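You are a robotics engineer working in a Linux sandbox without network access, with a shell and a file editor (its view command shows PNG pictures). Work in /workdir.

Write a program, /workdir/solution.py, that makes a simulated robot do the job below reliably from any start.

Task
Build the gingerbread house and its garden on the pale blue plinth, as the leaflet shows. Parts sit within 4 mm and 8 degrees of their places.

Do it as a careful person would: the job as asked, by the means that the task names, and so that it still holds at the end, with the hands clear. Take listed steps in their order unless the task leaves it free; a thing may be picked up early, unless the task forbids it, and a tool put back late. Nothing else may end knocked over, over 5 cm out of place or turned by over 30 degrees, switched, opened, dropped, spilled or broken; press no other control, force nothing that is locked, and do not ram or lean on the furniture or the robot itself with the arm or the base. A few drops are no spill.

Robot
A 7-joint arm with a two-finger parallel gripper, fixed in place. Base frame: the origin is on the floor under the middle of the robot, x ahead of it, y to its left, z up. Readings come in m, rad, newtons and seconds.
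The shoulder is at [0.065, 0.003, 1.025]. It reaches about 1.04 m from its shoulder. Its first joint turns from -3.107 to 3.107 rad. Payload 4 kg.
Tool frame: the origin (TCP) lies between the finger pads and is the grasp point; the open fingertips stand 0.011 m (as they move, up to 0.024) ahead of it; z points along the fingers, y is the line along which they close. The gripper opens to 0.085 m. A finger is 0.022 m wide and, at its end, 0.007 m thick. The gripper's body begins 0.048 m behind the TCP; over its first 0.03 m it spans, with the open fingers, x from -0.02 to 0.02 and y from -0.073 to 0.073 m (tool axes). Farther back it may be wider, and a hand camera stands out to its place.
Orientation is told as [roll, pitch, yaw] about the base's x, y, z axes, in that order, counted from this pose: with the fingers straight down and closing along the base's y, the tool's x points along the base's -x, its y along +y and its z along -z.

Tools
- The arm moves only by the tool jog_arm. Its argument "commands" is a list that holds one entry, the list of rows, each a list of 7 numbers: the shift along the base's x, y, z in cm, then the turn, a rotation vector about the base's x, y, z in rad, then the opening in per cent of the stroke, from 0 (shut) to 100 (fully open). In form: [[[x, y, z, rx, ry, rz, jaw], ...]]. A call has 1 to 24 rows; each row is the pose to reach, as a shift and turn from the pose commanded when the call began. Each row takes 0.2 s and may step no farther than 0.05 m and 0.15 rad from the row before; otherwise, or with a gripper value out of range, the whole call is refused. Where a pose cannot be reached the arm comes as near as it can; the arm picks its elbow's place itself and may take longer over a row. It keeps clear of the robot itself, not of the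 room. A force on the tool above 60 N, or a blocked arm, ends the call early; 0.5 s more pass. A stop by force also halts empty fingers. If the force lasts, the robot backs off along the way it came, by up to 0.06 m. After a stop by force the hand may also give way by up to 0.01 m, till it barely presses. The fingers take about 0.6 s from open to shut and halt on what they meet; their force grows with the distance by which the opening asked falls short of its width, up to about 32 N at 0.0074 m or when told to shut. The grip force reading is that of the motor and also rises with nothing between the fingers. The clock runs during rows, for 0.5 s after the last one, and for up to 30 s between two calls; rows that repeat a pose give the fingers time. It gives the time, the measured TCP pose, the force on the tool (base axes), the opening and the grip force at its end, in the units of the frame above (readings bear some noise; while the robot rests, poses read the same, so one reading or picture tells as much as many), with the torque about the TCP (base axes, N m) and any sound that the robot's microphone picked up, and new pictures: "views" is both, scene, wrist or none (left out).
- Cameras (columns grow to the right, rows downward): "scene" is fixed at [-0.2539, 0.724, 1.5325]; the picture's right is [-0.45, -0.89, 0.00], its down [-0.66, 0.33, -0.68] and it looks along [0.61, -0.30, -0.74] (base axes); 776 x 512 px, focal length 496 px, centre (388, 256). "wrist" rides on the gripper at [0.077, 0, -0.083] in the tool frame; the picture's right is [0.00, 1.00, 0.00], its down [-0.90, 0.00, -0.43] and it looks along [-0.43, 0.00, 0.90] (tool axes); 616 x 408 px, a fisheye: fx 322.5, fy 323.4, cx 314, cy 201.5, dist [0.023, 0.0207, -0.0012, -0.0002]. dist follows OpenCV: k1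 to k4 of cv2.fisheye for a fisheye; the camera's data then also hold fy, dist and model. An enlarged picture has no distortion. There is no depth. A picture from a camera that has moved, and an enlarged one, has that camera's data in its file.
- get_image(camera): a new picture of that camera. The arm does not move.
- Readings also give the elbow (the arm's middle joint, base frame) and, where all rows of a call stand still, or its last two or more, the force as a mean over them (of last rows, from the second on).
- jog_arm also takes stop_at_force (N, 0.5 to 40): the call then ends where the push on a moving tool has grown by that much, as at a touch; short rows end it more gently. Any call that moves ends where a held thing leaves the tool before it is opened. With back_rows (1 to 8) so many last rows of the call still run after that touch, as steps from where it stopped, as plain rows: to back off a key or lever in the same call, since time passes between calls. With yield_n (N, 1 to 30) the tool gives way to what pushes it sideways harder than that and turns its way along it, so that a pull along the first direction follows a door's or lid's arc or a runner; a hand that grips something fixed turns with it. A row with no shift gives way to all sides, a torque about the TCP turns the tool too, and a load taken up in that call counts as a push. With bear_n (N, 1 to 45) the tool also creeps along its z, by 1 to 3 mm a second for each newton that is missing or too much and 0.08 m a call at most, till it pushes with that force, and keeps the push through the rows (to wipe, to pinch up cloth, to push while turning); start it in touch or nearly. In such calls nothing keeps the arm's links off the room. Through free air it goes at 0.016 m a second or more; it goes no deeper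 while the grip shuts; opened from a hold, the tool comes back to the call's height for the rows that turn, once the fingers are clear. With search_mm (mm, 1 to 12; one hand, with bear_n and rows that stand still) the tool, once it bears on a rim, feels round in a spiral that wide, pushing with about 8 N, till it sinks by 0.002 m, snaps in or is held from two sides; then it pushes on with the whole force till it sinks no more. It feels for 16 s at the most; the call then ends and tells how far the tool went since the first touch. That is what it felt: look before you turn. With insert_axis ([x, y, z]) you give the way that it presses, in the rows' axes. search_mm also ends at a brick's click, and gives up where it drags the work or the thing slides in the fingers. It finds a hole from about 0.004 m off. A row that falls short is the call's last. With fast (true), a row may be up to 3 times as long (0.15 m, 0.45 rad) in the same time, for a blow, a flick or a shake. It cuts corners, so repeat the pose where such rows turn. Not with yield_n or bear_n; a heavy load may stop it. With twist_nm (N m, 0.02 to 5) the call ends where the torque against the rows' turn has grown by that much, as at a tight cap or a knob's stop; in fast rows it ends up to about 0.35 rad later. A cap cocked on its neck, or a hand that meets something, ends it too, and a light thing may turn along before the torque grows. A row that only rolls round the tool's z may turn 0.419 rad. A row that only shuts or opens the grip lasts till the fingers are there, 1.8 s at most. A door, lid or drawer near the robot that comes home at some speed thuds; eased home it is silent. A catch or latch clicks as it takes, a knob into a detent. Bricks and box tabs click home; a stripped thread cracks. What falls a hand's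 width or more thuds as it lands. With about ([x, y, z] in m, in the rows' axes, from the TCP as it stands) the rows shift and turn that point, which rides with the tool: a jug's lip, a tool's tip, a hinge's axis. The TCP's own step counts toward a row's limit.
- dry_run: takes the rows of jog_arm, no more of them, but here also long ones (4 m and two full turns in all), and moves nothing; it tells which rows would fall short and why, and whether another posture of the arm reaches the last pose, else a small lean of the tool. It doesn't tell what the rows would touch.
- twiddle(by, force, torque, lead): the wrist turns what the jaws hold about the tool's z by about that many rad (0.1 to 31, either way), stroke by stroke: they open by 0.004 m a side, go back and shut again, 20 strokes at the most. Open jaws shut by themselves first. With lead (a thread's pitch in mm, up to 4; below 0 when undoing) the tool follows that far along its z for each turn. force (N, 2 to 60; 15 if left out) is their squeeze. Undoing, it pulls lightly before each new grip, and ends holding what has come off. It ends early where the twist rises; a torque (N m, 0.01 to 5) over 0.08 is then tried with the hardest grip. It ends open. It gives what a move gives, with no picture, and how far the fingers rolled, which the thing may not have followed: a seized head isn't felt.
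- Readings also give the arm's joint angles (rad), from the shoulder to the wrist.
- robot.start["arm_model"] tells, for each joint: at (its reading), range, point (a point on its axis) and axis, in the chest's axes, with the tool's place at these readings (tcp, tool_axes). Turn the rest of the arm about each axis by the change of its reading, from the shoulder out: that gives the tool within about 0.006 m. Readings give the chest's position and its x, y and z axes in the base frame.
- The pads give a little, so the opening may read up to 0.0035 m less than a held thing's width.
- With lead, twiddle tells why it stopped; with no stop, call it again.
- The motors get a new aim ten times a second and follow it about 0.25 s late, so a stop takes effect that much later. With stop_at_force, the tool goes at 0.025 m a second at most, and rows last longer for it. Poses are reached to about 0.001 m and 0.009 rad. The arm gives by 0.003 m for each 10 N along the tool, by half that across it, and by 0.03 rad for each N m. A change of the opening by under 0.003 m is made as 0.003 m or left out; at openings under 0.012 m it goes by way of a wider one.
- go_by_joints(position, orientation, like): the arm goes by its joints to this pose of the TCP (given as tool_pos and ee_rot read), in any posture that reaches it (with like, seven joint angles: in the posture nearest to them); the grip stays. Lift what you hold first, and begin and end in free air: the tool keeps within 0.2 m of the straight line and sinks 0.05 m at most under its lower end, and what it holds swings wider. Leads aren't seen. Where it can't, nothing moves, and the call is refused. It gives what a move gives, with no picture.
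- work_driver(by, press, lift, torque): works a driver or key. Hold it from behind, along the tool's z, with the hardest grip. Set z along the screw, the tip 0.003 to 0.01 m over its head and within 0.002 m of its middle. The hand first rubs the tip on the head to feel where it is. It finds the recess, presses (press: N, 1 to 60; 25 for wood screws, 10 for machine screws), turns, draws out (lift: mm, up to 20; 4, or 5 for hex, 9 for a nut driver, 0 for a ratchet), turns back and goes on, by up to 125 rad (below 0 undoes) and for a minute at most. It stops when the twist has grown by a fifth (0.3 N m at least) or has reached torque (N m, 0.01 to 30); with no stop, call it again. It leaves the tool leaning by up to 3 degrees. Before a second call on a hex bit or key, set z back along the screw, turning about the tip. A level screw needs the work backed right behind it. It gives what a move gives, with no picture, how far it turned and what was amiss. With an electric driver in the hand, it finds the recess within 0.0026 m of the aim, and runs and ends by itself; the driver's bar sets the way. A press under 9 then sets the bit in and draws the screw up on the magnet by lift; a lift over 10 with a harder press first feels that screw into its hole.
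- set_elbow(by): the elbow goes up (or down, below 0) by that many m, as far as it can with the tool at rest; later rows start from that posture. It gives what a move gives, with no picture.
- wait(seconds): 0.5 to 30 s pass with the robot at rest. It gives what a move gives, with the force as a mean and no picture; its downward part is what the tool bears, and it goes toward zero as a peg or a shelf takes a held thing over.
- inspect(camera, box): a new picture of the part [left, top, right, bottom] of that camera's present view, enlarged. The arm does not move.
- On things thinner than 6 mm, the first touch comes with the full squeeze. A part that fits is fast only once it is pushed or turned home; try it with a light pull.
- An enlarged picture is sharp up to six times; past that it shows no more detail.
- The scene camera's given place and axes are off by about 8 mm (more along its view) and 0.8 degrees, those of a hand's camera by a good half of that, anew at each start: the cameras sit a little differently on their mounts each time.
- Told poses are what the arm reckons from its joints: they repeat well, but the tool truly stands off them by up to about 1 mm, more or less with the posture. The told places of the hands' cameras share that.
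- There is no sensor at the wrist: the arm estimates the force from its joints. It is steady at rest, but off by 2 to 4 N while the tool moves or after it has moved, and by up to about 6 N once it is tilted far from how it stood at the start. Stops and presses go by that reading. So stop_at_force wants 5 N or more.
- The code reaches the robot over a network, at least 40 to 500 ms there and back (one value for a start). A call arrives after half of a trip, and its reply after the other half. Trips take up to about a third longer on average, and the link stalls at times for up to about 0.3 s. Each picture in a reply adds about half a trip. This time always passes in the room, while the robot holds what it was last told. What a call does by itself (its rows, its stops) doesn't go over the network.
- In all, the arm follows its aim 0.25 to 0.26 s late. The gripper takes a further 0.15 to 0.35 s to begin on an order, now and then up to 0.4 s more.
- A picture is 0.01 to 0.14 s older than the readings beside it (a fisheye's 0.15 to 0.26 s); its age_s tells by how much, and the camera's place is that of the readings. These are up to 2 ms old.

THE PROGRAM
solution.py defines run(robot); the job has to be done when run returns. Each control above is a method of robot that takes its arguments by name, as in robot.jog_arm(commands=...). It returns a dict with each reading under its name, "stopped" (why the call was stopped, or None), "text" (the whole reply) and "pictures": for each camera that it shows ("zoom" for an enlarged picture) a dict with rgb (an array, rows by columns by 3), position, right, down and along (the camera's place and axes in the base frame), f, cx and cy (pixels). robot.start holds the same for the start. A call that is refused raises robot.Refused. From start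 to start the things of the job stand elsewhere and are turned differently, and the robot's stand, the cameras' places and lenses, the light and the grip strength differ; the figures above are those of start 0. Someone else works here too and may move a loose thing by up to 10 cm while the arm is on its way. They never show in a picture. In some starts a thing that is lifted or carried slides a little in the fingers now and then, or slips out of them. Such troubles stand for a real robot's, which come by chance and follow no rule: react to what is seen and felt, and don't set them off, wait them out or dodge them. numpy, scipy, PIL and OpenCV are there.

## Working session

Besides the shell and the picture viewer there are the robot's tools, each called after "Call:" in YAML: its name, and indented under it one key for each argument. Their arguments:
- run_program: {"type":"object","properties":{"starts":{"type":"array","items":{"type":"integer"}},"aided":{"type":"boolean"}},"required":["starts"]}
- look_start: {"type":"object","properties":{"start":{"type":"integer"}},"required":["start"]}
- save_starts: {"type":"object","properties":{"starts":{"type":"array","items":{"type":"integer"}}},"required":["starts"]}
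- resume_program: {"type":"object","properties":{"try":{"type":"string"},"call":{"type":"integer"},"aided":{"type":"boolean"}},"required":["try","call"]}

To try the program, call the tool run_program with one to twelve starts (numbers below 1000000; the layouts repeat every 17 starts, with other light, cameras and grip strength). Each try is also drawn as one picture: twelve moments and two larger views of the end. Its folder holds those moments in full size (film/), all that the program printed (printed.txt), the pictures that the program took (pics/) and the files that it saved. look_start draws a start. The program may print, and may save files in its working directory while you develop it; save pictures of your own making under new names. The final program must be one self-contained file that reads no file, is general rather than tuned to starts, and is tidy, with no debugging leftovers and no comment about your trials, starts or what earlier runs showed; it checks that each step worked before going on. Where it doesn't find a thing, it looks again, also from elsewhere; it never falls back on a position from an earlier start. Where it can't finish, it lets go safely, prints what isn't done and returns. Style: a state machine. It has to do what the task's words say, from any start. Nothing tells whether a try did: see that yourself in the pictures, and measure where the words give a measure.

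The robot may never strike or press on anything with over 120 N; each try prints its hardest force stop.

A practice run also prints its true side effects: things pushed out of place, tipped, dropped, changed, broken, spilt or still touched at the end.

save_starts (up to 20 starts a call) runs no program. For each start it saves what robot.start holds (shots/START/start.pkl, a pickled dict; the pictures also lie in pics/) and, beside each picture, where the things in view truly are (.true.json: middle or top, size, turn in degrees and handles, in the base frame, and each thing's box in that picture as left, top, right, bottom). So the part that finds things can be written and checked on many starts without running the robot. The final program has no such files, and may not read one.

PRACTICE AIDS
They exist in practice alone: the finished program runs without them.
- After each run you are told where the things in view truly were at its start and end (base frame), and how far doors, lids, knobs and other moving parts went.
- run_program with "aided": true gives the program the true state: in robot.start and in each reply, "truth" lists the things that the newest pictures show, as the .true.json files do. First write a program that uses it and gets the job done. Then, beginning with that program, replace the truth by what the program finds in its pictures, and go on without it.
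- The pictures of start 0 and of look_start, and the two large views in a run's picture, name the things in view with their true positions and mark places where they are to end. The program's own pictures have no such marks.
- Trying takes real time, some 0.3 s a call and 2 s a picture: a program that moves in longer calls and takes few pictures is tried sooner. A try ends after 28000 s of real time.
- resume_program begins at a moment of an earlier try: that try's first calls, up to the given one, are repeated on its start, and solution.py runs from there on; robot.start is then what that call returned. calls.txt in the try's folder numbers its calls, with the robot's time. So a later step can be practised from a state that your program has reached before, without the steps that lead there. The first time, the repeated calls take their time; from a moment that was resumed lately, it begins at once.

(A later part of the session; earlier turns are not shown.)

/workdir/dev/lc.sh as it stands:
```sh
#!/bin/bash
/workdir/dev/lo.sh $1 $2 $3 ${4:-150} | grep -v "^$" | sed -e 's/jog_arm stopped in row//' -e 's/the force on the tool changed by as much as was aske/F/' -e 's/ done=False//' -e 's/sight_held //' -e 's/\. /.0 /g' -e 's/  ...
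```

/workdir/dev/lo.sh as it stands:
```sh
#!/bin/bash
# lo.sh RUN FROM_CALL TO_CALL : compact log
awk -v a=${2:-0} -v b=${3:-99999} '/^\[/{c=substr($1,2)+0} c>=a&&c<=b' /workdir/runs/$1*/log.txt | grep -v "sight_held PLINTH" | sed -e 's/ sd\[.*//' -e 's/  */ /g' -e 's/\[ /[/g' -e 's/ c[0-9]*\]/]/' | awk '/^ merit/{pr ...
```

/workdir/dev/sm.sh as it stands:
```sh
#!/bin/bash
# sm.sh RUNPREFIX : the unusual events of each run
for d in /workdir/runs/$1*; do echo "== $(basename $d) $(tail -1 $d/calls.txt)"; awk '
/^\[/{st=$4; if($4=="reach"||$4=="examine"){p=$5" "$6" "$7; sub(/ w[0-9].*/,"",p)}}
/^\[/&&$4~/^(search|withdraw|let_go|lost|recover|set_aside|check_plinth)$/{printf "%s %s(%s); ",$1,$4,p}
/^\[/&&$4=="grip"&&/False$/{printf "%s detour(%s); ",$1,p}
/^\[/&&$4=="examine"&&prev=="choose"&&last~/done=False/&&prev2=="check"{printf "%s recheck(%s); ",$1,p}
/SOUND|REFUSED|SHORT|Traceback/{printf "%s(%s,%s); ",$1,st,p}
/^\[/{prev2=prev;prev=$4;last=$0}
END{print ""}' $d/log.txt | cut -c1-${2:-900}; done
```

Call:
run_program:
  starts: [92,93,94,95,96,98,99,100,101,102,103,104]

```text
start 92: the program ran to its end; ended at 1425 s after 898 calls; force stops 0; side effects: none; picture: runs/044_start92/film.png
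truly, at the start (base frame, m): candy stick middle [0.028, 0.665, 0.76], turned -45.0 degrees; window gable middle [0.279, 0.711, 0.781], turned -45.0 degrees; side wall middle [0.191, 0.799, 0.762], turned -45.0 degrees; side wall middle [0.159, 0.767, 0.762], turned -45.0 degrees; chocolate chimney middle [0.543, 0.099, 0.745], turned -82.0 degrees; door gable middle [0.248, 0.679, 0.781], turned -45.0 degrees; dark tree half middle [0.12, 0.742, 0.76], turned -45.0 degrees; dark tree half middle [0.18, 0.682, 0.76], turned -45.0 degrees; biscuit door middle [0.241, 0.622, 0.755], turned -45.0 degrees; gingerbread figure middle [0.209, 0.59, 0.763], turned -45.0 degrees; wafer fence middle [0.089, 0.711, 0.749], turned -45.0 degrees; wafer fence middle [0.149, 0.651, 0.749], turned -45.0 degrees; light tree half middle [0.431, 0.247, 0.759], turned -45.0 degrees; roof panel middle [0.691, 0.333, 0.736], turned 156.0 degrees; gumdrop middle [0.014, 0.786, 0.734], turned -112.0 degrees; light tree half middle [0.491, 0.187, 0.759], turned -45.0 degrees
truly, at the end (base frame, m): candy stick middle [0.293, 0.434, 0.761], turned -120.0 degrees; window gable middle [0.429, 0.527, 0.782], turned -45.0 degrees; side wall middle [0.363, 0.528, 0.763], turned -135.0 degrees; side wall middle [0.429, 0.462, 0.763], turned -135.0 degrees; chocolate chimney middle [0.419, 0.517, 0.851], turned -45.0 degrees; door gable middle [0.363, 0.462, 0.782], turned -45.0 degrees; dark tree half middle [0.328, 0.577, 0.761], turned 135.0 degrees; dark tree half middle [0.478, 0.427, 0.761], turned -45.0 degrees; biscuit door middle [0.359, 0.433, 0.756], turned -134.0 degrees; gingerbread figure middle [0.294, 0.499, 0.764], turned -45.0 degrees; wafer fence middle [0.261, 0.466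, 0.75], turned -44.0 degrees; wafer fence middle [0.367, 0.36, 0.75], turned -45.0 degrees; light tree half middle [0.328, 0.577, 0.775], turned 45.0 degrees; roof panel middle [0.42, 0.471, 0.824], turned 135.0 degrees; gumdrop middle [0.395, 0.395, 0.744], turned -127.0 degrees; light tree half middle [0.478, 0.427, 0.775], turned 45.0 degrees
the house and its garden are built

start 93: the program ran to its end; ended at 1472 s after 950 calls; force stops 0; side effects: none; picture: runs/044_start93/film.png
truly, at the start (base frame, m): candy stick middle [0.028, 0.665, 0.76], turned -45.0 degrees; window gable middle [0.279, 0.711, 0.781], turned -45.0 degrees; side wall middle [0.191, 0.799, 0.762], turned -45.0 degrees; side wall middle [0.159, 0.767, 0.762], turned -45.0 degrees; chocolate chimney middle [0.291, 0.291, 0.739], turned 132.0 degrees; door gable middle [0.248, 0.679, 0.781], turned -45.0 degrees; dark tree half middle [0.12, 0.742, 0.76], turned -45.0 degrees; dark tree half middle [0.18, 0.682, 0.76], turned -45.0 degrees; biscuit door middle [0.241, 0.622, 0.755], turned -45.0 degrees; gingerbread figure middle [0.209, 0.59, 0.763], turned -45.0 degrees; wafer fence middle [0.089, 0.711, 0.749], turned -45.0 degrees; wafer fence middle [0.149, 0.651, 0.749], turned -45.0 degrees; light tree half middle [0.431, 0.247, 0.759], turned -45.0 degrees; roof panel middle [0.68, 0.188, 0.736], turned -178.0 degrees; gumdrop middle [0.0, 0.767, 0.734], turned 60.0 degrees; light tree half middle [0.491, 0.187, 0.759], turned -45.0 degrees
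truly, at the end (base frame, m): candy stick middle [0.293, 0.435, 0.761], turned 105.0 degrees; window gable middle [0.429, 0.527, 0.782], turned -45.0 degrees; side wall middle [0.363, 0.528, 0.763], turned -135.0 degrees; side wall middle [0.429, 0.462, 0.763], turned -135.0 degrees; chocolate chimney middle [0.419, 0.518, 0.851], turned 135.0 degrees; door gable middle [0.363, 0.462, 0.782], turned -45.0 degrees; dark tree half middle [0.328, 0.577, 0.761], turned 135.0 degrees; dark tree half middle [0.478, 0.427, 0.761], turned -44.0 degrees; biscuit door middle [0.359, 0.433, 0.756], turned -135.0 degrees; gingerbread figure middle [0.293, 0.498, 0.764], turned -45.0 degrees; wafer fence middle [0.261, 0.466, 0.75], turned 135.0 degrees; wafer fence middle [0.367, 0.36, 0.75], turned -45.0 degrees; light tree half middle [0.329, 0.577, 0.775], turned -135.0 degrees; roof panel middle [0.371, 0.518, 0.824], turned -45.0 degrees; gumdrop middle [0.394, 0.395, 0.744], turned 77.0 degrees; light tree half middle [0.478, 0.427, 0.775], turned 46.0 degrees
the house and its garden are built

start 94: the program ran to its end; ended at 1382 s after 950 calls; force stops 0; side effects: none; picture: runs/044_start94/film.png
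truly, at the start (base frame, m): candy stick middle [0.064, 0.488, 0.76], turned -45.0 degrees; window gable middle [0.315, 0.534, 0.781], turned -45.0 degrees; side wall middle [0.226, 0.622, 0.762], turned -45.0 degrees; side wall middle [0.195, 0.59, 0.762], turned -45.0 degrees; chocolate chimney middle [0.749, 0.147, 0.742], turned -97.0 degrees; door gable middle [0.283, 0.502, 0.781], turned -45.0 degrees; dark tree half middle [0.156, 0.566, 0.76], turned -45.0 degrees; dark tree half middle [0.216, 0.506, 0.76], turned -45.0 degrees; biscuit door middle [0.276, 0.445, 0.755], turned -45.0 degrees; gingerbread figure middle [0.244, 0.414, 0.763], turned -45.0 degrees; wafer fence middle [0.124, 0.534, 0.749], turned -45.0 degrees; wafer fence middle [0.184, 0.474, 0.749], turned -45.0 degrees; light tree half middle [0.467, 0.071, 0.759], turned -45.0 degrees; roof panel middle [0.658, 0.192, 0.736], turned -50.0 degrees; gumdrop middle [0.279, 0.639, 0.734], turned -15.0 degrees; light tree half middle [0.527, 0.01, 0.759], turned -45.0 degrees
truly, at the end (base frame, m): candy stick middle [0.328, 0.258, 0.761], turned -105.0 degrees; window gable middle [0.464, 0.351, 0.782], turned -45.0 degrees; side wall middle [0.399, 0.351, 0.763], turned 45.0 degrees; side wall middle [0.464, 0.285, 0.763], turned 45.0 degrees; chocolate chimney middle [0.455, 0.341, 0.851], turned -45.0 degrees; door gable middle [0.399, 0.285, 0.782], turned -45.0 degrees; dark tree half middle [0.364, 0.4, 0.761], turned 135.0 degrees; dark tree half middle [0.513, 0.25, 0.761], turned -45.0 degrees; biscuit door middle [0.395, 0.256, 0.756], turned 45.0 degrees; gingerbread figure middle [0.329, 0.322, 0.764], turned -45.0 degrees; wafer fence middle [0.296, 0.289, 0.75],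 turned -45.0 degrees; wafer fence middle [0.402, 0.183, 0.75], turned -44.0 degrees; light tree half middle [0.364, 0.4, 0.775], turned 45.0 degrees; roof panel middle [0.455, 0.294, 0.824], turned 135.0 degrees; gumdrop middle [0.43, 0.218, 0.744], turned 139.0 degrees; light tree half middle [0.513, 0.25, 0.775], turned 45.0 degrees
the house and its garden are built

start 95: the program ran to its end; ended at 1217 s after 906 calls; force stops 0; side effects: none; picture: runs/044_start95/film.png
truly, at the start (base frame, m): candy stick middle [0.064, 0.559, 0.76], turned -45.0 degrees; window gable middle [0.315, 0.605, 0.781], turned -45.0 degrees; side wall middle [0.226, 0.693, 0.762], turned -45.0 degrees; side wall middle [0.195, 0.661, 0.762], turned -45.0 degrees; chocolate chimney middle [0.711, 0.112, 0.745], turned -48.0 degrees; door gable middle [0.283, 0.573, 0.781], turned -45.0 degrees; dark tree half middle [0.156, 0.636, 0.76], turned -45.0 degrees; dark tree half middle [0.216, 0.576, 0.76], turned -45.0 degrees; biscuit door middle [0.276, 0.516, 0.755], turned -45.0 degrees; gingerbread figure middle [0.244, 0.484, 0.763], turned -45.0 degrees; wafer fence middle [0.124, 0.605, 0.749], turned -45.0 degrees; wafer fence middle [0.184, 0.544, 0.749], turned -45.0 degrees; light tree half middle [0.467, 0.141, 0.759], turned -45.0 degrees; roof panel middle [0.346, 0.179, 0.735], turned 45.0 degrees; gumdrop middle [0.004, 0.553, 0.74], turned -11.0 degrees; light tree half middle [0.527, 0.081, 0.759], turned -45.0 degrees
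truly, at the end (base frame, m): candy stick middle [0.329, 0.328, 0.761], turned -46.0 degrees; window gable middle [0.464, 0.421, 0.782], turned -45.0 degrees; side wall middle [0.399, 0.421, 0.763], turned -135.0 degrees; side wall middle [0.465, 0.356, 0.763], turned 45.0 degrees; chocolate chimney middle [0.454, 0.411, 0.851], turned 135.0 degrees; door gable middle [0.399, 0.356, 0.782], turned -45.0 degrees; dark tree half middle [0.364, 0.471, 0.761], turned 134.0 degrees; dark tree half middle [0.514, 0.321, 0.761], turned -45.0 degrees; biscuit door middle [0.395, 0.327, 0.756], turned 46.0 degrees; gingerbread figure middle [0.329, 0.392, 0.764], turned -45.0 degrees; wafer fence middle [0.297, 0.36, 0.75], turned -45.0 degrees; wafer fence middle [0.403, 0.254, 0.75], turned -45.0 degrees; light tree half middle [0.363, 0.471, 0.775], turned 45.0 degrees; roof panel middle [0.407, 0.412, 0.824], turned 135.0 degrees; gumdrop middle [0.43, 0.289, 0.744], turned -163.0 degrees; light tree half middle [0.513, 0.321, 0.775], turned 45.0 degrees
the house and its garden are built

start 96: the program ran to its end; ended at 1282 s after 884 calls; force stops 0; side effects: none; picture: runs/044_start96/film.png
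truly, at the start (base frame, m): candy stick middle [0.099, 0.523, 0.76], turned -45.0 degrees; window gable middle [0.35, 0.569, 0.781], turned -45.0 degrees; side wall middle [0.262, 0.658, 0.762], turned -45.0 degrees; side wall middle [0.23, 0.626, 0.762], turned -45.0 degrees; chocolate chimney middle [0.738, 0.051, 0.745], turned 53.0 degrees; door gable middle [0.318, 0.537, 0.781], turned -45.0 degrees; dark tree half middle [0.191, 0.601, 0.76], turned -45.0 degrees; dark tree half middle [0.251, 0.541, 0.76], turned -45.0 degrees; biscuit door middle [0.311, 0.481, 0.755], turned -45.0 degrees; gingerbread figure middle [0.279, 0.449, 0.763], turned -45.0 degrees; wafer fence middle [0.159, 0.569, 0.749], turned -45.0 degrees; wafer fence middle [0.219, 0.509, 0.749], turned -45.0 degrees; light tree half middle [0.502, 0.106, 0.759], turned -45.0 degrees; roof panel middle [0.619, 0.191, 0.736], turned -62.0 degrees; gumdrop middle [0.079, 0.676, 0.734], turned 139.0 degrees; light tree half middle [0.562, 0.046, 0.759], turned -45.0 degrees
truly, at the end (base frame, m): candy stick middle [0.364, 0.293, 0.761], turned 75.0 degrees; window gable middle [0.499, 0.386, 0.782], turned -45.0 degrees; side wall middle [0.434, 0.387, 0.763], turned -135.0 degrees; side wall middle [0.5, 0.321, 0.763], turned 45.0 degrees; chocolate chimney middle [0.489, 0.376, 0.851], turned -45.0 degrees; door gable middle [0.434, 0.321, 0.782], turned -45.0 degrees; dark tree half middle [0.399, 0.436, 0.761], turned 135.0 degrees; dark tree half middle [0.549, 0.286, 0.761], turned -45.0 degrees; biscuit door middle [0.43, 0.291, 0.756], turned 45.0 degrees; gingerbread figure middle [0.364, 0.357, 0.764], turned -45.0 degrees; wafer fence middle [0.332, 0.324, 0.75], turned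 -45.0 degrees; wafer fence middle [0.438, 0.219, 0.75], turned -45.0 degrees; light tree half middle [0.399, 0.436, 0.775], turned 45.0 degrees; roof panel middle [0.491, 0.33, 0.824], turned -45.0 degrees; gumdrop middle [0.465, 0.253, 0.744], turned 154.0 degrees; light tree half middle [0.549, 0.286, 0.775], turned 45.0 degrees
the house and its garden are built

start 98: the program ran to its end; ended at 1615 s after 925 calls; force stops 0; side effects: none; picture: runs/044_start98/film.png
truly, at the start (base frame, m): candy stick middle [0.064, 0.629, 0.76], turned -45.0 degrees; window gable middle [0.315, 0.675, 0.781], turned -45.0 degrees; side wall middle [0.226, 0.764, 0.762], turned -45.0 degrees; side wall middle [0.195, 0.732, 0.762], turned -45.0 degrees; chocolate chimney middle [0.473, 0.109, 0.739], turned 117.0 degrees; door gable middle [0.283, 0.643, 0.781], turned -45.0 degrees; dark tree half middle [0.156, 0.707, 0.76], turned -45.0 degrees; dark tree half middle [0.216, 0.647, 0.76], turned -45.0 degrees; biscuit door middle [0.276, 0.587, 0.755], turned -45.0 degrees; gingerbread figure middle [0.244, 0.555, 0.763], turned -45.0 degrees; wafer fence middle [0.124, 0.675, 0.749], turned -45.0 degrees; wafer fence middle [0.184, 0.615, 0.749], turned -45.0 degrees; light tree half middle [0.467, 0.212, 0.759], turned -45.0 degrees; roof panel middle [0.652, 0.342, 0.736], turned 80.0 degrees; gumdrop middle [0.097, 0.53, 0.74], turned -35.0 degrees; light tree half middle [0.527, 0.152, 0.759], turned -45.0 degrees
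truly, at the end (base frame, m): candy stick middle [0.329, 0.399, 0.761], turned -120.0 degrees; window gable middle [0.464, 0.492, 0.782], turned -45.0 degrees; side wall middle [0.398, 0.493, 0.763], turned -135.0 degrees; side wall middle [0.464, 0.427, 0.763], turned -135.0 degrees; chocolate chimney middle [0.454, 0.482, 0.851], turned 135.0 degrees; door gable middle [0.399, 0.427, 0.782], turned -45.0 degrees; dark tree half middle [0.364, 0.542, 0.761], turned 135.0 degrees; dark tree half middle [0.514, 0.392, 0.761], turned 135.0 degrees; biscuit door middle [0.395, 0.397, 0.756], turned -135.0 degrees; gingerbread figure middle [0.329, 0.463, 0.764], turned -45.0 degrees; wafer fence middle [0.296, 0.43, 0.75], turned 135.0 degrees; wafer fence middle [0.402, 0.325, 0.75], turned -45.0 degrees; light tree half middle [0.364, 0.542, 0.775], turned -134.0 degrees; roof panel middle [0.407, 0.483, 0.824], turned 135.0 degrees; gumdrop middle [0.43, 0.359, 0.744], turned -132.0 degrees; light tree half middle [0.514, 0.392, 0.775], turned -135.0 degrees
the house and its garden are built

start 99: the program ran to its end; ended at 1426 s after 904 calls; force stops 0; side effects: none; picture: runs/044_start99/film.png
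truly, at the start (base frame, m): candy stick middle [0.39, 0.5, 0.76], turned -90.0 degrees; window gable middle [0.6, 0.355, 0.781], turned -90.0 degrees; side wall middle [0.6, 0.48, 0.762], turned -90.0 degrees; side wall middle [0.555, 0.48, 0.762], turned -90.0 degrees; chocolate chimney middle [0.416, -0.1, 0.745], turned -85.0 degrees; door gable middle [0.555, 0.355, 0.781], turned -90.0 degrees; dark tree half middle [0.51, 0.49, 0.76], turned -90.0 degrees; dark tree half middle [0.51, 0.405, 0.76], turned -90.0 degrees; biscuit door middle [0.51, 0.32, 0.755], turned -90.0 degrees; gingerbread figure middle [0.465, 0.32, 0.763], turned -90.0 degrees; wafer fence middle [0.465, 0.49, 0.749], turned -90.0 degrees; wafer fence middle [0.465, 0.405, 0.749], turned -90.0 degrees; light tree half middle [0.38, -0.08, 0.759], turned -90.0 degrees; roof panel middle [0.55, -0.09, 0.736], turned -90.0 degrees; gumdrop middle [0.639, 0.545, 0.734], turned 82.0 degrees; light tree half middle [0.38, -0.165, 0.759], turned -90.0 degrees
truly, at the end (base frame, m): candy stick middle [0.414, 0.15, 0.761], turned -180.0 degrees; window gable middle [0.576, 0.12, 0.782], turned -90.0 degrees; side wall middle [0.53, 0.166, 0.763], turned -180.0 degrees; side wall middle [0.53, 0.074, 0.763], turned -180.0 degrees; chocolate chimney middle [0.562, 0.12, 0.851], turned -90.0 degrees; door gable middle [0.484, 0.12, 0.782], turned -90.0 degrees; dark tree half middle [0.54, 0.226, 0.761], turned 90.0 degrees; dark tree half middle [0.54, 0.014, 0.761], turned -90.0 degrees; biscuit door middle [0.46, 0.102, 0.756], turned 1.0 degrees; gingerbread figure middle [0.46, 0.195, 0.764], turned -90.0 degrees; wafer fence middle [0.414, 0.195, 0.75], turned 90.0 degrees; wafer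 fence middle [0.414, 0.045, 0.75], turned 90.0 degrees; light tree half middle [0.54, 0.226, 0.775], turned 1.0 degrees; roof panel middle [0.53, 0.154, 0.824], turned -90.0 degrees; gumdrop middle [0.458, 0.05, 0.744], turned 160.0 degrees; light tree half middle [0.54, 0.014, 0.775], turned 1.0 degrees
the house and its garden are built

start 100: the program ran to its end; ended at 1420 s after 870 calls; force stops 0; side effects: none; picture: runs/044_start100/film.png
truly, at the start (base frame, m): candy stick middle [0.028, 0.523, 0.76], turned -45.0 degrees; window gable middle [0.279, 0.569, 0.781], turned -45.0 degrees; side wall middle [0.191, 0.658, 0.762], turned -45.0 degrees; side wall middle [0.159, 0.626, 0.762], turned -45.0 degrees; chocolate chimney middle [0.366, 0.118, 0.745], turned 145.0 degrees; door gable middle [0.248, 0.537, 0.781], turned -45.0 degrees; dark tree half middle [0.12, 0.601, 0.76], turned -45.0 degrees; dark tree half middle [0.18, 0.541, 0.76], turned -45.0 degrees; biscuit door middle [0.241, 0.481, 0.755], turned -45.0 degrees; gingerbread figure middle [0.209, 0.449, 0.763], turned -45.0 degrees; wafer fence middle [0.089, 0.569, 0.749], turned -45.0 degrees; wafer fence middle [0.149, 0.509, 0.749], turned -45.0 degrees; light tree half middle [0.431, 0.106, 0.759], turned -45.0 degrees; roof panel middle [0.543, 0.209, 0.736], turned 138.0 degrees; gumdrop middle [0.108, 0.501, 0.74], turned -131.0 degrees; light tree half middle [0.491, 0.046, 0.759], turned -45.0 degrees
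truly, at the end (base frame, m): candy stick middle [0.292, 0.293, 0.761], turned -135.0 degrees; window gable middle [0.429, 0.386, 0.782], turned -45.0 degrees; side wall middle [0.363, 0.386, 0.763], turned -135.0 degrees; side wall middle [0.429, 0.321, 0.763], turned -135.0 degrees; chocolate chimney middle [0.419, 0.376, 0.851], turned -45.0 degrees; door gable middle [0.363, 0.321, 0.782], turned -45.0 degrees; dark tree half middle [0.328, 0.436, 0.761], turned -45.0 degrees; dark tree half middle [0.478, 0.286, 0.761], turned 135.0 degrees; biscuit door middle [0.36, 0.291, 0.756], turned -135.0 degrees; gingerbread figure middle [0.294, 0.357, 0.764], turned -45.0 degrees; wafer fence middle [0.261, 0.325, 0.75], turned -45.0 degrees; wafer fence middle [0.367, 0.219, 0.75], turned 135.0 degrees; light tree half middle [0.328, 0.436, 0.775], turned -134.0 degrees; roof panel middle [0.373, 0.378, 0.824], turned -45.0 degrees; gumdrop middle [0.395, 0.253, 0.744], turned 96.0 degrees; light tree half middle [0.478, 0.286, 0.775], turned -135.0 degrees
the house and its garden are built

start 101: the program ran to its end; ended at 1646 s after 1021 calls; force stops 0; side effects: none; picture: runs/044_start101/film.png
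truly, at the start (base frame, m): candy stick middle [-0.007, 0.629, 0.76], turned -45.0 degrees; window gable middle [0.244, 0.675, 0.781], turned -45.0 degrees; side wall middle [0.156, 0.764, 0.762], turned -45.0 degrees; side wall middle [0.124, 0.732, 0.762], turned -45.0 degrees; chocolate chimney middle [0.327, 0.209, 0.742], turned 75.0 degrees; door gable middle [0.212, 0.643, 0.781], turned -45.0 degrees; dark tree half middle [0.085, 0.707, 0.76], turned -45.0 degrees; dark tree half middle [0.145, 0.647, 0.76], turned -45.0 degrees; biscuit door middle [0.205, 0.587, 0.755], turned -45.0 degrees; gingerbread figure middle [0.173, 0.555, 0.763], turned -45.0 degrees; wafer fence middle [0.053, 0.675, 0.749], turned -45.0 degrees; wafer fence middle [0.113, 0.615, 0.749], turned -45.0 degrees; light tree half middle [0.396, 0.212, 0.759], turned -45.0 degrees; roof panel middle [0.541, 0.282, 0.736], turned 73.0 degrees; gumdrop middle [0.033, 0.524, 0.74], turned 138.0 degrees; light tree half middle [0.456, 0.152, 0.759], turned -45.0 degrees
truly, at the end (base frame, m): candy stick middle [0.257, 0.398, 0.761], turned -121.0 degrees; window gable middle [0.393, 0.492, 0.782], turned -45.0 degrees; side wall middle [0.327, 0.492, 0.763], turned -135.0 degrees; side wall middle [0.393, 0.427, 0.763], turned -135.0 degrees; chocolate chimney middle [0.384, 0.483, 0.851], turned -45.0 degrees; door gable middle [0.327, 0.425, 0.783], turned -45.0 degrees; dark tree half middle [0.293, 0.542, 0.761], turned 135.0 degrees; dark tree half middle [0.443, 0.392, 0.761], turned -45.0 degrees; biscuit door middle [0.324, 0.397, 0.756], turned -136.0 degrees; gingerbread figure middle [0.258, 0.463, 0.764], turned -46.0 degrees; wafer fence middle [0.226, 0.43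, 0.75], turned 135.0 degrees; wafer fence middle [0.332, 0.324, 0.75], turned 135.0 degrees; light tree half middle [0.292, 0.542, 0.775], turned -134.0 degrees; roof panel middle [0.337, 0.484, 0.824], turned -45.0 degrees; gumdrop middle [0.359, 0.359, 0.744], turned 2.0 degrees; light tree half middle [0.443, 0.392, 0.775], turned 46.0 degrees
the house and its garden are built

start 102: the program ran to its end; ended at 1255 s after 945 calls; force stops 0; side effects: none; picture: runs/044_start102/film.png
truly, at the start (base frame, m): candy stick middle [0.064, 0.629, 0.76], turned -45.0 degrees; window gable middle [0.315, 0.675, 0.781], turned -45.0 degrees; side wall middle [0.226, 0.764, 0.762], turned -45.0 degrees; side wall middle [0.195, 0.732, 0.762], turned -45.0 degrees; chocolate chimney middle [0.649, 0.088, 0.742], turned -58.0 degrees; door gable middle [0.283, 0.643, 0.781], turned -45.0 degrees; dark tree half middle [0.156, 0.707, 0.76], turned -45.0 degrees; dark tree half middle [0.216, 0.647, 0.76], turned -45.0 degrees; biscuit door middle [0.276, 0.587, 0.755], turned -45.0 degrees; gingerbread figure middle [0.244, 0.555, 0.763], turned -45.0 degrees; wafer fence middle [0.124, 0.675, 0.749], turned -45.0 degrees; wafer fence middle [0.184, 0.615, 0.749], turned -45.0 degrees; light tree half middle [0.467, 0.212, 0.759], turned -45.0 degrees; roof panel middle [0.615, 0.356, 0.736], turned 113.0 degrees; gumdrop middle [0.004, 0.57, 0.729], turned -45.0 degrees; light tree half middle [0.527, 0.152, 0.759], turned -45.0 degrees
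truly, at the end (base frame, m): candy stick middle [0.329, 0.399, 0.761], turned -158.0 degrees; window gable middle [0.464, 0.492, 0.782], turned -45.0 degrees; side wall middle [0.398, 0.492, 0.763], turned -135.0 degrees; side wall middle [0.464, 0.427, 0.763], turned -135.0 degrees; chocolate chimney middle [0.454, 0.482, 0.851], turned -45.0 degrees; door gable middle [0.399, 0.427, 0.782], turned -45.0 degrees; dark tree half middle [0.364, 0.541, 0.761], turned 135.0 degrees; dark tree half middle [0.514, 0.391, 0.761], turned 135.0 degrees; biscuit door middle [0.395, 0.397, 0.756], turned -135.0 degrees; gingerbread figure middle [0.329, 0.463, 0.764], turned -46.0 degrees; wafer fence middle [0.296, 0.431, 0.75], turned -45.0 degrees; wafer fence middle [0.402, 0.324, 0.75], turned 135.0 degrees; light tree half middle [0.364, 0.541, 0.775], turned -134.0 degrees; roof panel middle [0.407, 0.483, 0.824], turned -45.0 degrees; gumdrop middle [0.43, 0.359, 0.744], turned 67.0 degrees; light tree half middle [0.513, 0.392, 0.775], turned -135.0 degrees
stopped: stopped in row 4: the held thing left the tool; the commanded pose is now the measured one
the left roof panel has left the fingers
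the house and its garden are built

start 103: the program ran to its end; ended at 1439 s after 988 calls; force stops 0; side effects: none; picture: runs/044_start103/film.png
truly, at the start (base frame, m): candy stick middle [0.064, 0.629, 0.76], turned -45.0 degrees; window gable middle [0.315, 0.675, 0.781], turned -45.0 degrees; side wall middle [0.226, 0.764, 0.762], turned -45.0 degrees; side wall middle [0.194, 0.732, 0.762], turned -45.0 degrees; chocolate chimney middle [0.677, 0.149, 0.745], turned 77.0 degrees; door gable middle [0.283, 0.643, 0.781], turned -45.0 degrees; dark tree half middle [0.156, 0.707, 0.76], turned -45.0 degrees; dark tree half middle [0.216, 0.647, 0.76], turned -45.0 degrees; biscuit door middle [0.276, 0.587, 0.755], turned -45.0 degrees; gingerbread figure middle [0.244, 0.555, 0.763], turned -45.0 degrees; wafer fence middle [0.124, 0.675, 0.749], turned -45.0 degrees; wafer fence middle [0.184, 0.615, 0.749], turned -45.0 degrees; light tree half middle [0.467, 0.212, 0.759], turned -45.0 degrees; roof panel middle [0.594, 0.325, 0.736], turned -45.0 degrees; gumdrop middle [0.025, 0.728, 0.734], turned 155.0 degrees; light tree half middle [0.527, 0.152, 0.759], turned -45.0 degrees
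truly, at the end (base frame, m): candy stick middle [0.328, 0.399, 0.761], turned -30.0 degrees; window gable middle [0.464, 0.492, 0.782], turned -45.0 degrees; side wall middle [0.398, 0.492, 0.763], turned -135.0 degrees; side wall middle [0.464, 0.427, 0.763], turned -135.0 degrees; chocolate chimney middle [0.454, 0.482, 0.851], turned -45.0 degrees; door gable middle [0.399, 0.427, 0.782], turned -45.0 degrees; dark tree half middle [0.364, 0.542, 0.761], turned 135.0 degrees; dark tree half middle [0.513, 0.392, 0.761], turned -46.0 degrees; biscuit door middle [0.395, 0.398, 0.756], turned -136.0 degrees; gingerbread figure middle [0.329, 0.463, 0.764], turned -45.0 degrees; wafer fence middle [0.297, 0.431, 0.75], turned -45.0 degrees; wafer fence middle [0.402, 0.325, 0.75], turned -45.0 degrees; light tree half middle [0.364, 0.542, 0.775], turned 45.0 degrees; roof panel middle [0.408, 0.483, 0.824], turned 135.0 degrees; gumdrop middle [0.43, 0.359, 0.744], turned 173.0 degrees; light tree half middle [0.514, 0.392, 0.775], turned 45.0 degrees
the house and its garden are built

start 104: the program ran to its end; ended at 1205 s after 895 calls; force stops 0; side effects: none; picture: runs/044_start104/film.png
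truly, at the start (base frame, m): candy stick middle [0.028, 0.665, 0.76], turned -45.0 degrees; window gable middle [0.279, 0.711, 0.781], turned -45.0 degrees; side wall middle [0.191, 0.799, 0.762], turned -45.0 degrees; side wall middle [0.159, 0.767, 0.762], turned -45.0 degrees; chocolate chimney middle [0.547, 0.238, 0.745], turned 53.0 degrees; door gable middle [0.248, 0.679, 0.781], turned -45.0 degrees; dark tree half middle [0.12, 0.742, 0.76], turned -45.0 degrees; dark tree half middle [0.18, 0.682, 0.76], turned -45.0 degrees; biscuit door middle [0.241, 0.622, 0.755], turned -45.0 degrees; gingerbread figure middle [0.209, 0.59, 0.763], turned -45.0 degrees; wafer fence middle [0.089, 0.711, 0.749], turned -45.0 degrees; wafer fence middle [0.149, 0.651, 0.749], turned -45.0 degrees; light tree half middle [0.431, 0.247, 0.759], turned -45.0 degrees; roof panel middle [0.603, 0.382, 0.736], turned 126.0 degrees; gumdrop middle [0.042, 0.698, 0.74], turned 160.0 degrees; light tree half middle [0.491, 0.187, 0.759], turned -45.0 degrees
truly, at the end (base frame, m): candy stick middle [0.293, 0.434, 0.761], turned -150.0 degrees; window gable middle [0.428, 0.528, 0.782], turned -45.0 degrees; side wall middle [0.363, 0.528, 0.763], turned -135.0 degrees; side wall middle [0.429, 0.462, 0.763], turned -135.0 degrees; chocolate chimney middle [0.419, 0.518, 0.851], turned -45.0 degrees; door gable middle [0.363, 0.463, 0.782], turned -45.0 degrees; dark tree half middle [0.328, 0.577, 0.761], turned 135.0 degrees; dark tree half middle [0.478, 0.427, 0.761], turned -46.0 degrees; biscuit door middle [0.359, 0.433, 0.756], turned -134.0 degrees; gingerbread figure middle [0.294, 0.498, 0.764], turned -46.0 degrees; wafer fence middle [0.261, 0.466, 0.75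], turned 135.0 degrees; wafer fence middle [0.367, 0.36, 0.75], turned 135.0 degrees; light tree half middle [0.328, 0.577, 0.775], turned -135.0 degrees; roof panel middle [0.372, 0.519, 0.824], turned 135.0 degrees; gumdrop middle [0.395, 0.395, 0.744], turned 174.0 degrees; light tree half middle [0.478, 0.427, 0.775], turned -135.0 degrees
the house and its garden are built
```

```bash
cd /workdir; dev/sm.sh 044; grep -h "ask 6\.[2-5]" runs/044*/log.txt | awk '{split($4,a,"/"); if(a[2]>m)m=a[2]; n[$2]++} END{for(k in n)print k,n[k]; print "max",m}'
```

```text
== 044_start100 870 1420.2 s jog_arm

== 044_start101 1021 1645.6 s jog_arm
[106 withdraw(window gable); [117 withdraw(window gable); [128 withdraw(window gable); [139 withdraw(window gable); [150 withdraw(window gable); [166 withdraw(window gable); [167 set_aside(window gable); [715 withdraw(figure); [726 withdraw(figure); 
== 044_start102 945 1254.6 s jog_arm
[223 recover(left roof panel); [227 lost(left roof panel); [229 search(left roof panel); [624 detour(orange gumdrop); [799 withdraw(left candy stick); SHORT(insert,left fence); [892 withdraw(left fence); 
== 044_start103 988 1438.6 s set_elbow
[70 withdraw(door gable); [416 withdraw(right dark tree); [466 withdraw(left dark tree); SHORT(insert,figure); [640 withdraw(figure); [656 withdraw(figure); [672 withdraw(figure); [683 withdraw(figure); [699 withdraw(figure); 
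== 044_start104 895 1204.5 s jog_arm
[160 detour(left wall); 
== 044_start92 898 1425.2 s jog_arm
[659 search(purple gumdrop); 
== 044_start93 950 1471.8 s set_elbow
[162 detour(left wall); SHORT(insert,left roof panel); [645 recheck(figure); [770 withdraw(right candy stick); 
== 044_start94 950 1381.4 s jog_arm
[631 withdraw(orange gumdrop); [652 recheck(orange gumdrop); [666 detour(orange gumdrop); 
== 044_start95 906 1217.3 s set_elbow
[695 withdraw(right candy stick); [706 withdraw(right candy stick); [717 withdraw(right candy stick); [728 withdraw(right candy stick); [744 withdraw(right candy stick); 
== 044_start96 884 1282.2 s set_elbow
[470 check_plinth(left light tree); [606 recheck(figure); [761 withdraw(left candy stick); 
== 044_start98 925 1614.5 s set_elbow
[616 search(orange gumdrop); [700 let_go(purple gumdrop); 
== 044_start99 904 1425.8 s jog_arm
[615 detour(orange gumdrop); 
6.5 176
max 23.0
```

```bash
cd /workdir; dev/lc.sh 044_start101 90 400 150 | cut -c1-150 | grep -v "PLINTH\|] lift\|] carry\|] approach\|ask" | head -90
```

```text
 fit25 WINDOW_GABLE m0.67 d[-0.2 -1.9 -1.1][-1.0 -0.1 0.1]
[96] align w6.7 g2.7 F[1.0 -3.0 0.] off[-0.0 -1.6 40.4][-0.9 -0.2 0.2]
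 fit27 WINDOW_GABLE m0.67 d[-0.6 -2.9 -0.8][-1.5 0.4 0.7]
[100] insert w6.7 g3.2 F[0.0 -3.0 -0.] off[-0.4 -1.1 17.4][-0.7 0.3 0.7]
 fit29 WINDOW_GABLE m0.71 d[0.7 0.7 1.8][0.3 -0.2 -0.4]
[106] withdraw w6.7 g3.0 F[1.0 -2.0 3.] off[0.6 0.7 11.6][0.1 -0.2 -0.6]
[107] align w6.7 g2.7 F[-0.0 -1.0 -1.] off[0.6 0.7 11.6][0.1 -0.2 -0.6]
 fit31 WINDOW_GABLE m0.68 d[0.2 0.2 2.7][0.1 0.2 0.1]
[111] insert w6.7 g3.3 F[-0.0 -1.0 -1.] off[-0.1 -0.5 18.5][-0.2 0.2 -0.0 ]
 fit33 WINDOW_GABLE m0.70 d[0.5 0.8 1.5][0.5 -0.5 -0.6]
[117] withdraw w6.7 g2.9 F[0.0 -3.0 1.] off[0.0 1.1 11.5][0.4 -0.2 -0.7]
[118] align w6.7 g2.9 F[1.0 -2.0 -1.] off[0.0 1.1 11.5][0.4 -0.2 -0.7]
 fit35 WINDOW_GABLE m0.67 d[-0.3 -0.5 2.5][-0.2 0.2 -0.0 ]
[122] insert w6.7 g2.7 F[1.0 -2.0 -1.] off[-0.7 -0.2 18.2][-0.3 0.4 -0.1]
 fit37 WINDOW_GABLE m0.68 d[0.5 -0.2 2.2][-0.4 0.0 -0.2]
[128] withdraw w6.7 g2.6 F[1.0 -2.0 3.] off[-0.3 -0.0 11.8][-0.2 0.1 -0.2]
[129] align w6.7 g3.0 F[1.0 0.0 -1.] off[-0.3 -0.0 11.8][-0.2 0.1 -0.2]
 fit39 WINDOW_GABLE m0.66 d[-0.2 -0.0 2.7][-0.1 0.5 0.1]
[133] insert w6.7 g3.1 F[1.0 -0.0 -1.] off[-0.2 -0.8 17.8][-0.0 0.5 0.0 ]
 fit41 WINDOW_GABLE m0.68 d[-0.3 -0.1 2.4][-0.1 0.3 -0.2]
[139] withdraw w6.7 g3.3 F[2.0 -2.0 3.] off[0.1 1.3 11.9][-0.0 0.0 -0.1]
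[140] align w6.7 g2.8 F[2.0 -1.0 -1.] off[0.1 1.3 11.9][-0.0 0.0 -0.1]
 fit43 WINDOW_GABLE m0.65 d[-0.3 -0.1 2.6][0.0 0.6 -0.1]
[144] insert w6.7 g3.0 F[1.0 -1.0 -1.] off[-0.2 0.8 17.8][0.0 0.3 -0.1]
 fit45 WINDOW_GABLE m0.71 d[1.1 0.2 1.7][-0.4 -0.3 -0.3]
[150] withdraw w6.7 g3.7 F[2.0 -1.0 3.] off[2.3 0.8 11.6][-0.6 -0.3 -0.4]
[151] align w6.7 g3.6 F[2.0 -1.0 -1.] off[2.3 0.8 11.6][-0.6 -0.3 -0.4]
 fit47 WINDOW_GABLE m0.65 d[-0.0 0.2 2.5][0.1 0.5 0.2]
[156] align w6.7 g3.3 F[0.0 -2.0 0.] off[1.4 -0.2 18.9][-0.3 0.4 0.0 ]
 fit49 WINDOW_GABLE m0.64 d[0.4 0.0 -0.4][0.1 -0.3 -0.1]
[160] insert w6.7 g3.1 F[0.0 -2.0 0.] off[0.0 0.1 16.7][0.2 -0.1 -0.0 ]
 fit51 WINDOW_GABLE m0.69 d[0.6 -0.6 1.3][-0.4 -0.2 -0.3]
[166] withdraw w6.7 g2.6 F[1.0 -2.0 3.] off[-1.5 0.8 11.7][-0.1 -0.0 -0.2]
[167] set_aside w6.7 g2.7 F[1.0 -2.0 -1.] 
 fit52 WINDOW_GABLE m0.73 d[0.5 1.6 2.2][1.2 -0.2 -0.7]
[174] align w6.7 g2.5 F[0.0 -0.0 -1.] off[-0.7 2.0 43.4][1.6 -0.1 -0.2]
 fit53 WINDOW_GABLE m0.66 d[0.4 -0.1 -0.2][-0.2 -0.1 -0.2]
[177] insert w6.7 g3.0 F[0.0 -0.0 -1.] off[0.2 0.2 16.8][-0.2 -0.2 -0.3]
 fit54 WINDOW_GABLE m0.71 d[0.2 -0.0 -0.1][-0.3 -0.0 -0.1]
 fit55 WINDOW_GABLE m0.67 d[-0.4 -2.0 0.5][-1.5 0.4 0.6]
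[186] release w6.7 g2.8 F[0.0 -1.0 -1.] off[-1.2 -1.3 0.5][-1.3 0.6 0.9]
[188] choose window gable w15.6 g0.0 F[-0.0 -2.0 0.] off[0.0 0.0 0.][0.0 0.0 0.]
[188] examine window gable w15.6 g0.0 F[-0.0 -2.0 0.] 
 fit56 examine WINDOW_GABLE m0.67 d[0.5 0.9 -2.7][0.1 -0.0 0.3]
[197] reach window gable w15.6 g0.1 F[1.0 -2.0 -1.] 
 fit57 sight_part WINDOW_GABLE m0.78 d[0.3 1.3 0.2][0.5 -0.1 0.3]
[201] grip w19.7 g0.0 F[0.0 -2.0 1.] plan 0.0 g0.0 pk0.0 z[0.0 -0.0 -1.] x[-0.0 1.0 -0.] -> z[0.0 0.0 -1.] x[0.0 1.0 -0.] r2 True
 fit58 sight_part WINDOW_GABLE m0.63 d[-0.3 -0.2 0.1][-0.4 0.0 -0.0 ]
 fit60 WINDOW_GABLE m0.70 d[0.1 -0.4 0.9][-0.5 -0.2 -0.5]
[212] align w6.7 g2.8 F[1.0 -2.0 -1.] off[-0.0 -0.3 42.6][-0.3 -0.2 -0.4]
 fit62 WINDOW_GABLE m0.71 d[0.1 -0.1 0.4][-0.3 -0.2 -0.6]
[216] insert w6.7 g3.3 F[1.0 -2.0 -1.] off[0.0 0.5 17.3][0.2 0.1 0.1]
 fit64 WINDOW_GABLE m0.77 d[1.2 -0.9 0.7][-0.9 -0.6 -0.5]
 fit66 WINDOW_GABLE m0.78 d[1.1 -0.9 0.3][-1.0 -0.8 -0.5]
[227] release w6.7 g3.0 F[1.0 -1.0 -0.] off[0.2 -0.7 -0.0 ][-0.5 -0.4 0.1]
[229] check w15.6 g0.0 F[2.0 -1.0 -2.] off[0.0 0.0 0.][0.0 0.0 0.]
 fit67 confirm WINDOW_GABLE m0.80 d[0.5 -0.1 -0.8][-0.8 -0.3 0.1]
[232] choose window gable w15.6 g0.1 F[2.0 -1.0 -3.] off[0.5 -0.1 -0.8][-0.8 -0.3 0.1] done=True
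[232] reach right wall w15.6 g0.1 F[2.0 -1.0 -3.] 
 fit68 sight_part WALL m0.92 d[0.3 0.5 -0.3][-0.2 -1.0 0.1]
[237] grip w19.7 g0.0 F[1.0 -1.0 -1.] plan 4.2 g0.9 pk0.0 z[0.0 0.4 -0.9] x[0.0 0.9 0.4] -> z[0.4 -0.0 -0.9] x[0.9 -0.0 0.4] r3 True
 fit69 sight_part WALL m0.79 d[0.1 -0.4 -0.2][-0.2 -0.5 -0.0 ]
 fit71 WALL m0.43 d[5.3 -1.3 -3.8][-0.2 2.4 -0.1]
[251] align w7.2 g3.3 F[2.0 0.0 -0.] off[4.9 15.2 73.1][0.3 2.4 -24.9]
 fit73 WALL m0.40 d[1.8 0.1 1.3][0.1 -2.5 -0.2]
[256] align w7.2 g3.4 F[1.0 -0.0 -1.] off[2.7 1.5 18.7][-0.0 -2.8 -0.1]
 fit75 WALL m0.34 d[1.5 0.2 0.5][0.0 -2.6 -0.5]
[260] insert w7.2 g3.4 F[1.0 -1.0 -1.] off[0.4 0.4 16.7][0.0 -0.2 -0.5]
 fit77 WALL m0.34 d[0.6 0.6 1.1][0.3 -1.1 -0.5]
 fit79 WALL m0.45 d[-0.3 -0.4 2.8][-0.8 -0.6 -0.7]
[271] release w7.2 g3.1 F[-1.0 -3.0 1.] off[-1.4 -0.8 1.7][-1.0 1.8 -0.2]
[273] check w15.6 g0.1 F[-0.0 -2.0 -0.] off[0.0 0.0 0.][0.0 0.0 0.]
 fit80 confirm WALL m0.74 d[-1.2 -0.2 0.1][-0.2 0.3 0.2]
[276] choose right wall w15.6 g0.2 F[-0.0 -2.0 -0.] off[-1.2 -0.2 0.1][-0.2 0.3 0.2] done=True
[276] reach left wall w15.6 g0.2 F[-0.0 -2.0 -0.] 
 fit81 sight_part WALL m0.93 d[0.5 0.5 -0.5][-0.2 -1.1 0.1]
[281] grip w19.7 g0.0 F[2.0 -1.0 1.] plan 5.4 g0.9 pk1.2 z[0.0 0.4 -0.9] x[0.0 0.9 0.4] -> z[0.4 -0.0 -0.9] x[0.9 -0.0 0.4] r3 True
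 fit82 sight_part WALL m0.82 d[-0.0 -0.5 -0.1][-0.2 -0.4 -0.0 ]
 fit84 WALL m0.54 d[-1.0 -1.1 -1.8][0.0 2.2 -0.0 ]
[294] align w6.7 g3.3 F[1.0 -3.0 0.] off[0.8 -19.7 75.5][-0.3 2.0 24.8]
 fit86 WALL m0.46 d[-0.9 -0.9 -1.9][-0.1 1.9 -0.0 ]
[298] insert w6.7 g3.0 F[2.0 -3.0 -0.] off[1.2 0.3 17.4][0.1 -0.4 -0.1]
 fit88 WALL m0.46 d[-2.2 -0.9 -1.9][-0.2 2.4 -0.3]
 fit90 WALL m0.46 d[0.2 0.1 0.3][-0.0 -0.3 0.1]
[309] release w7.2 g3.2 F[1.0 -3.0 -1.] off[-0.8 -0.1 0.7][-0.1 -0.2 -0.3]
[311] check w15.6 g0.1 F[1.0 -2.0 0.] off[0.0 0.0 0.][0.0 0.0 0.]
 fit91 confirm WALL m0.70 d[-1.2 0.0 -0.3][-0.1 0.1 -0.1]
[314] choose left wall w15.6 g0.0 F[1.0 -2.0 0.] off[-1.2 0.0 -0.3][-0.1 0.1 -0.1] done=True
[314] examine left roof panel w15.6 g0.0 F[1.0 -2.0 0.] 
 fit92 examine PANEL m0.65 d[0.2 0.4 0.4][1.9 1.1 -0.2]
```

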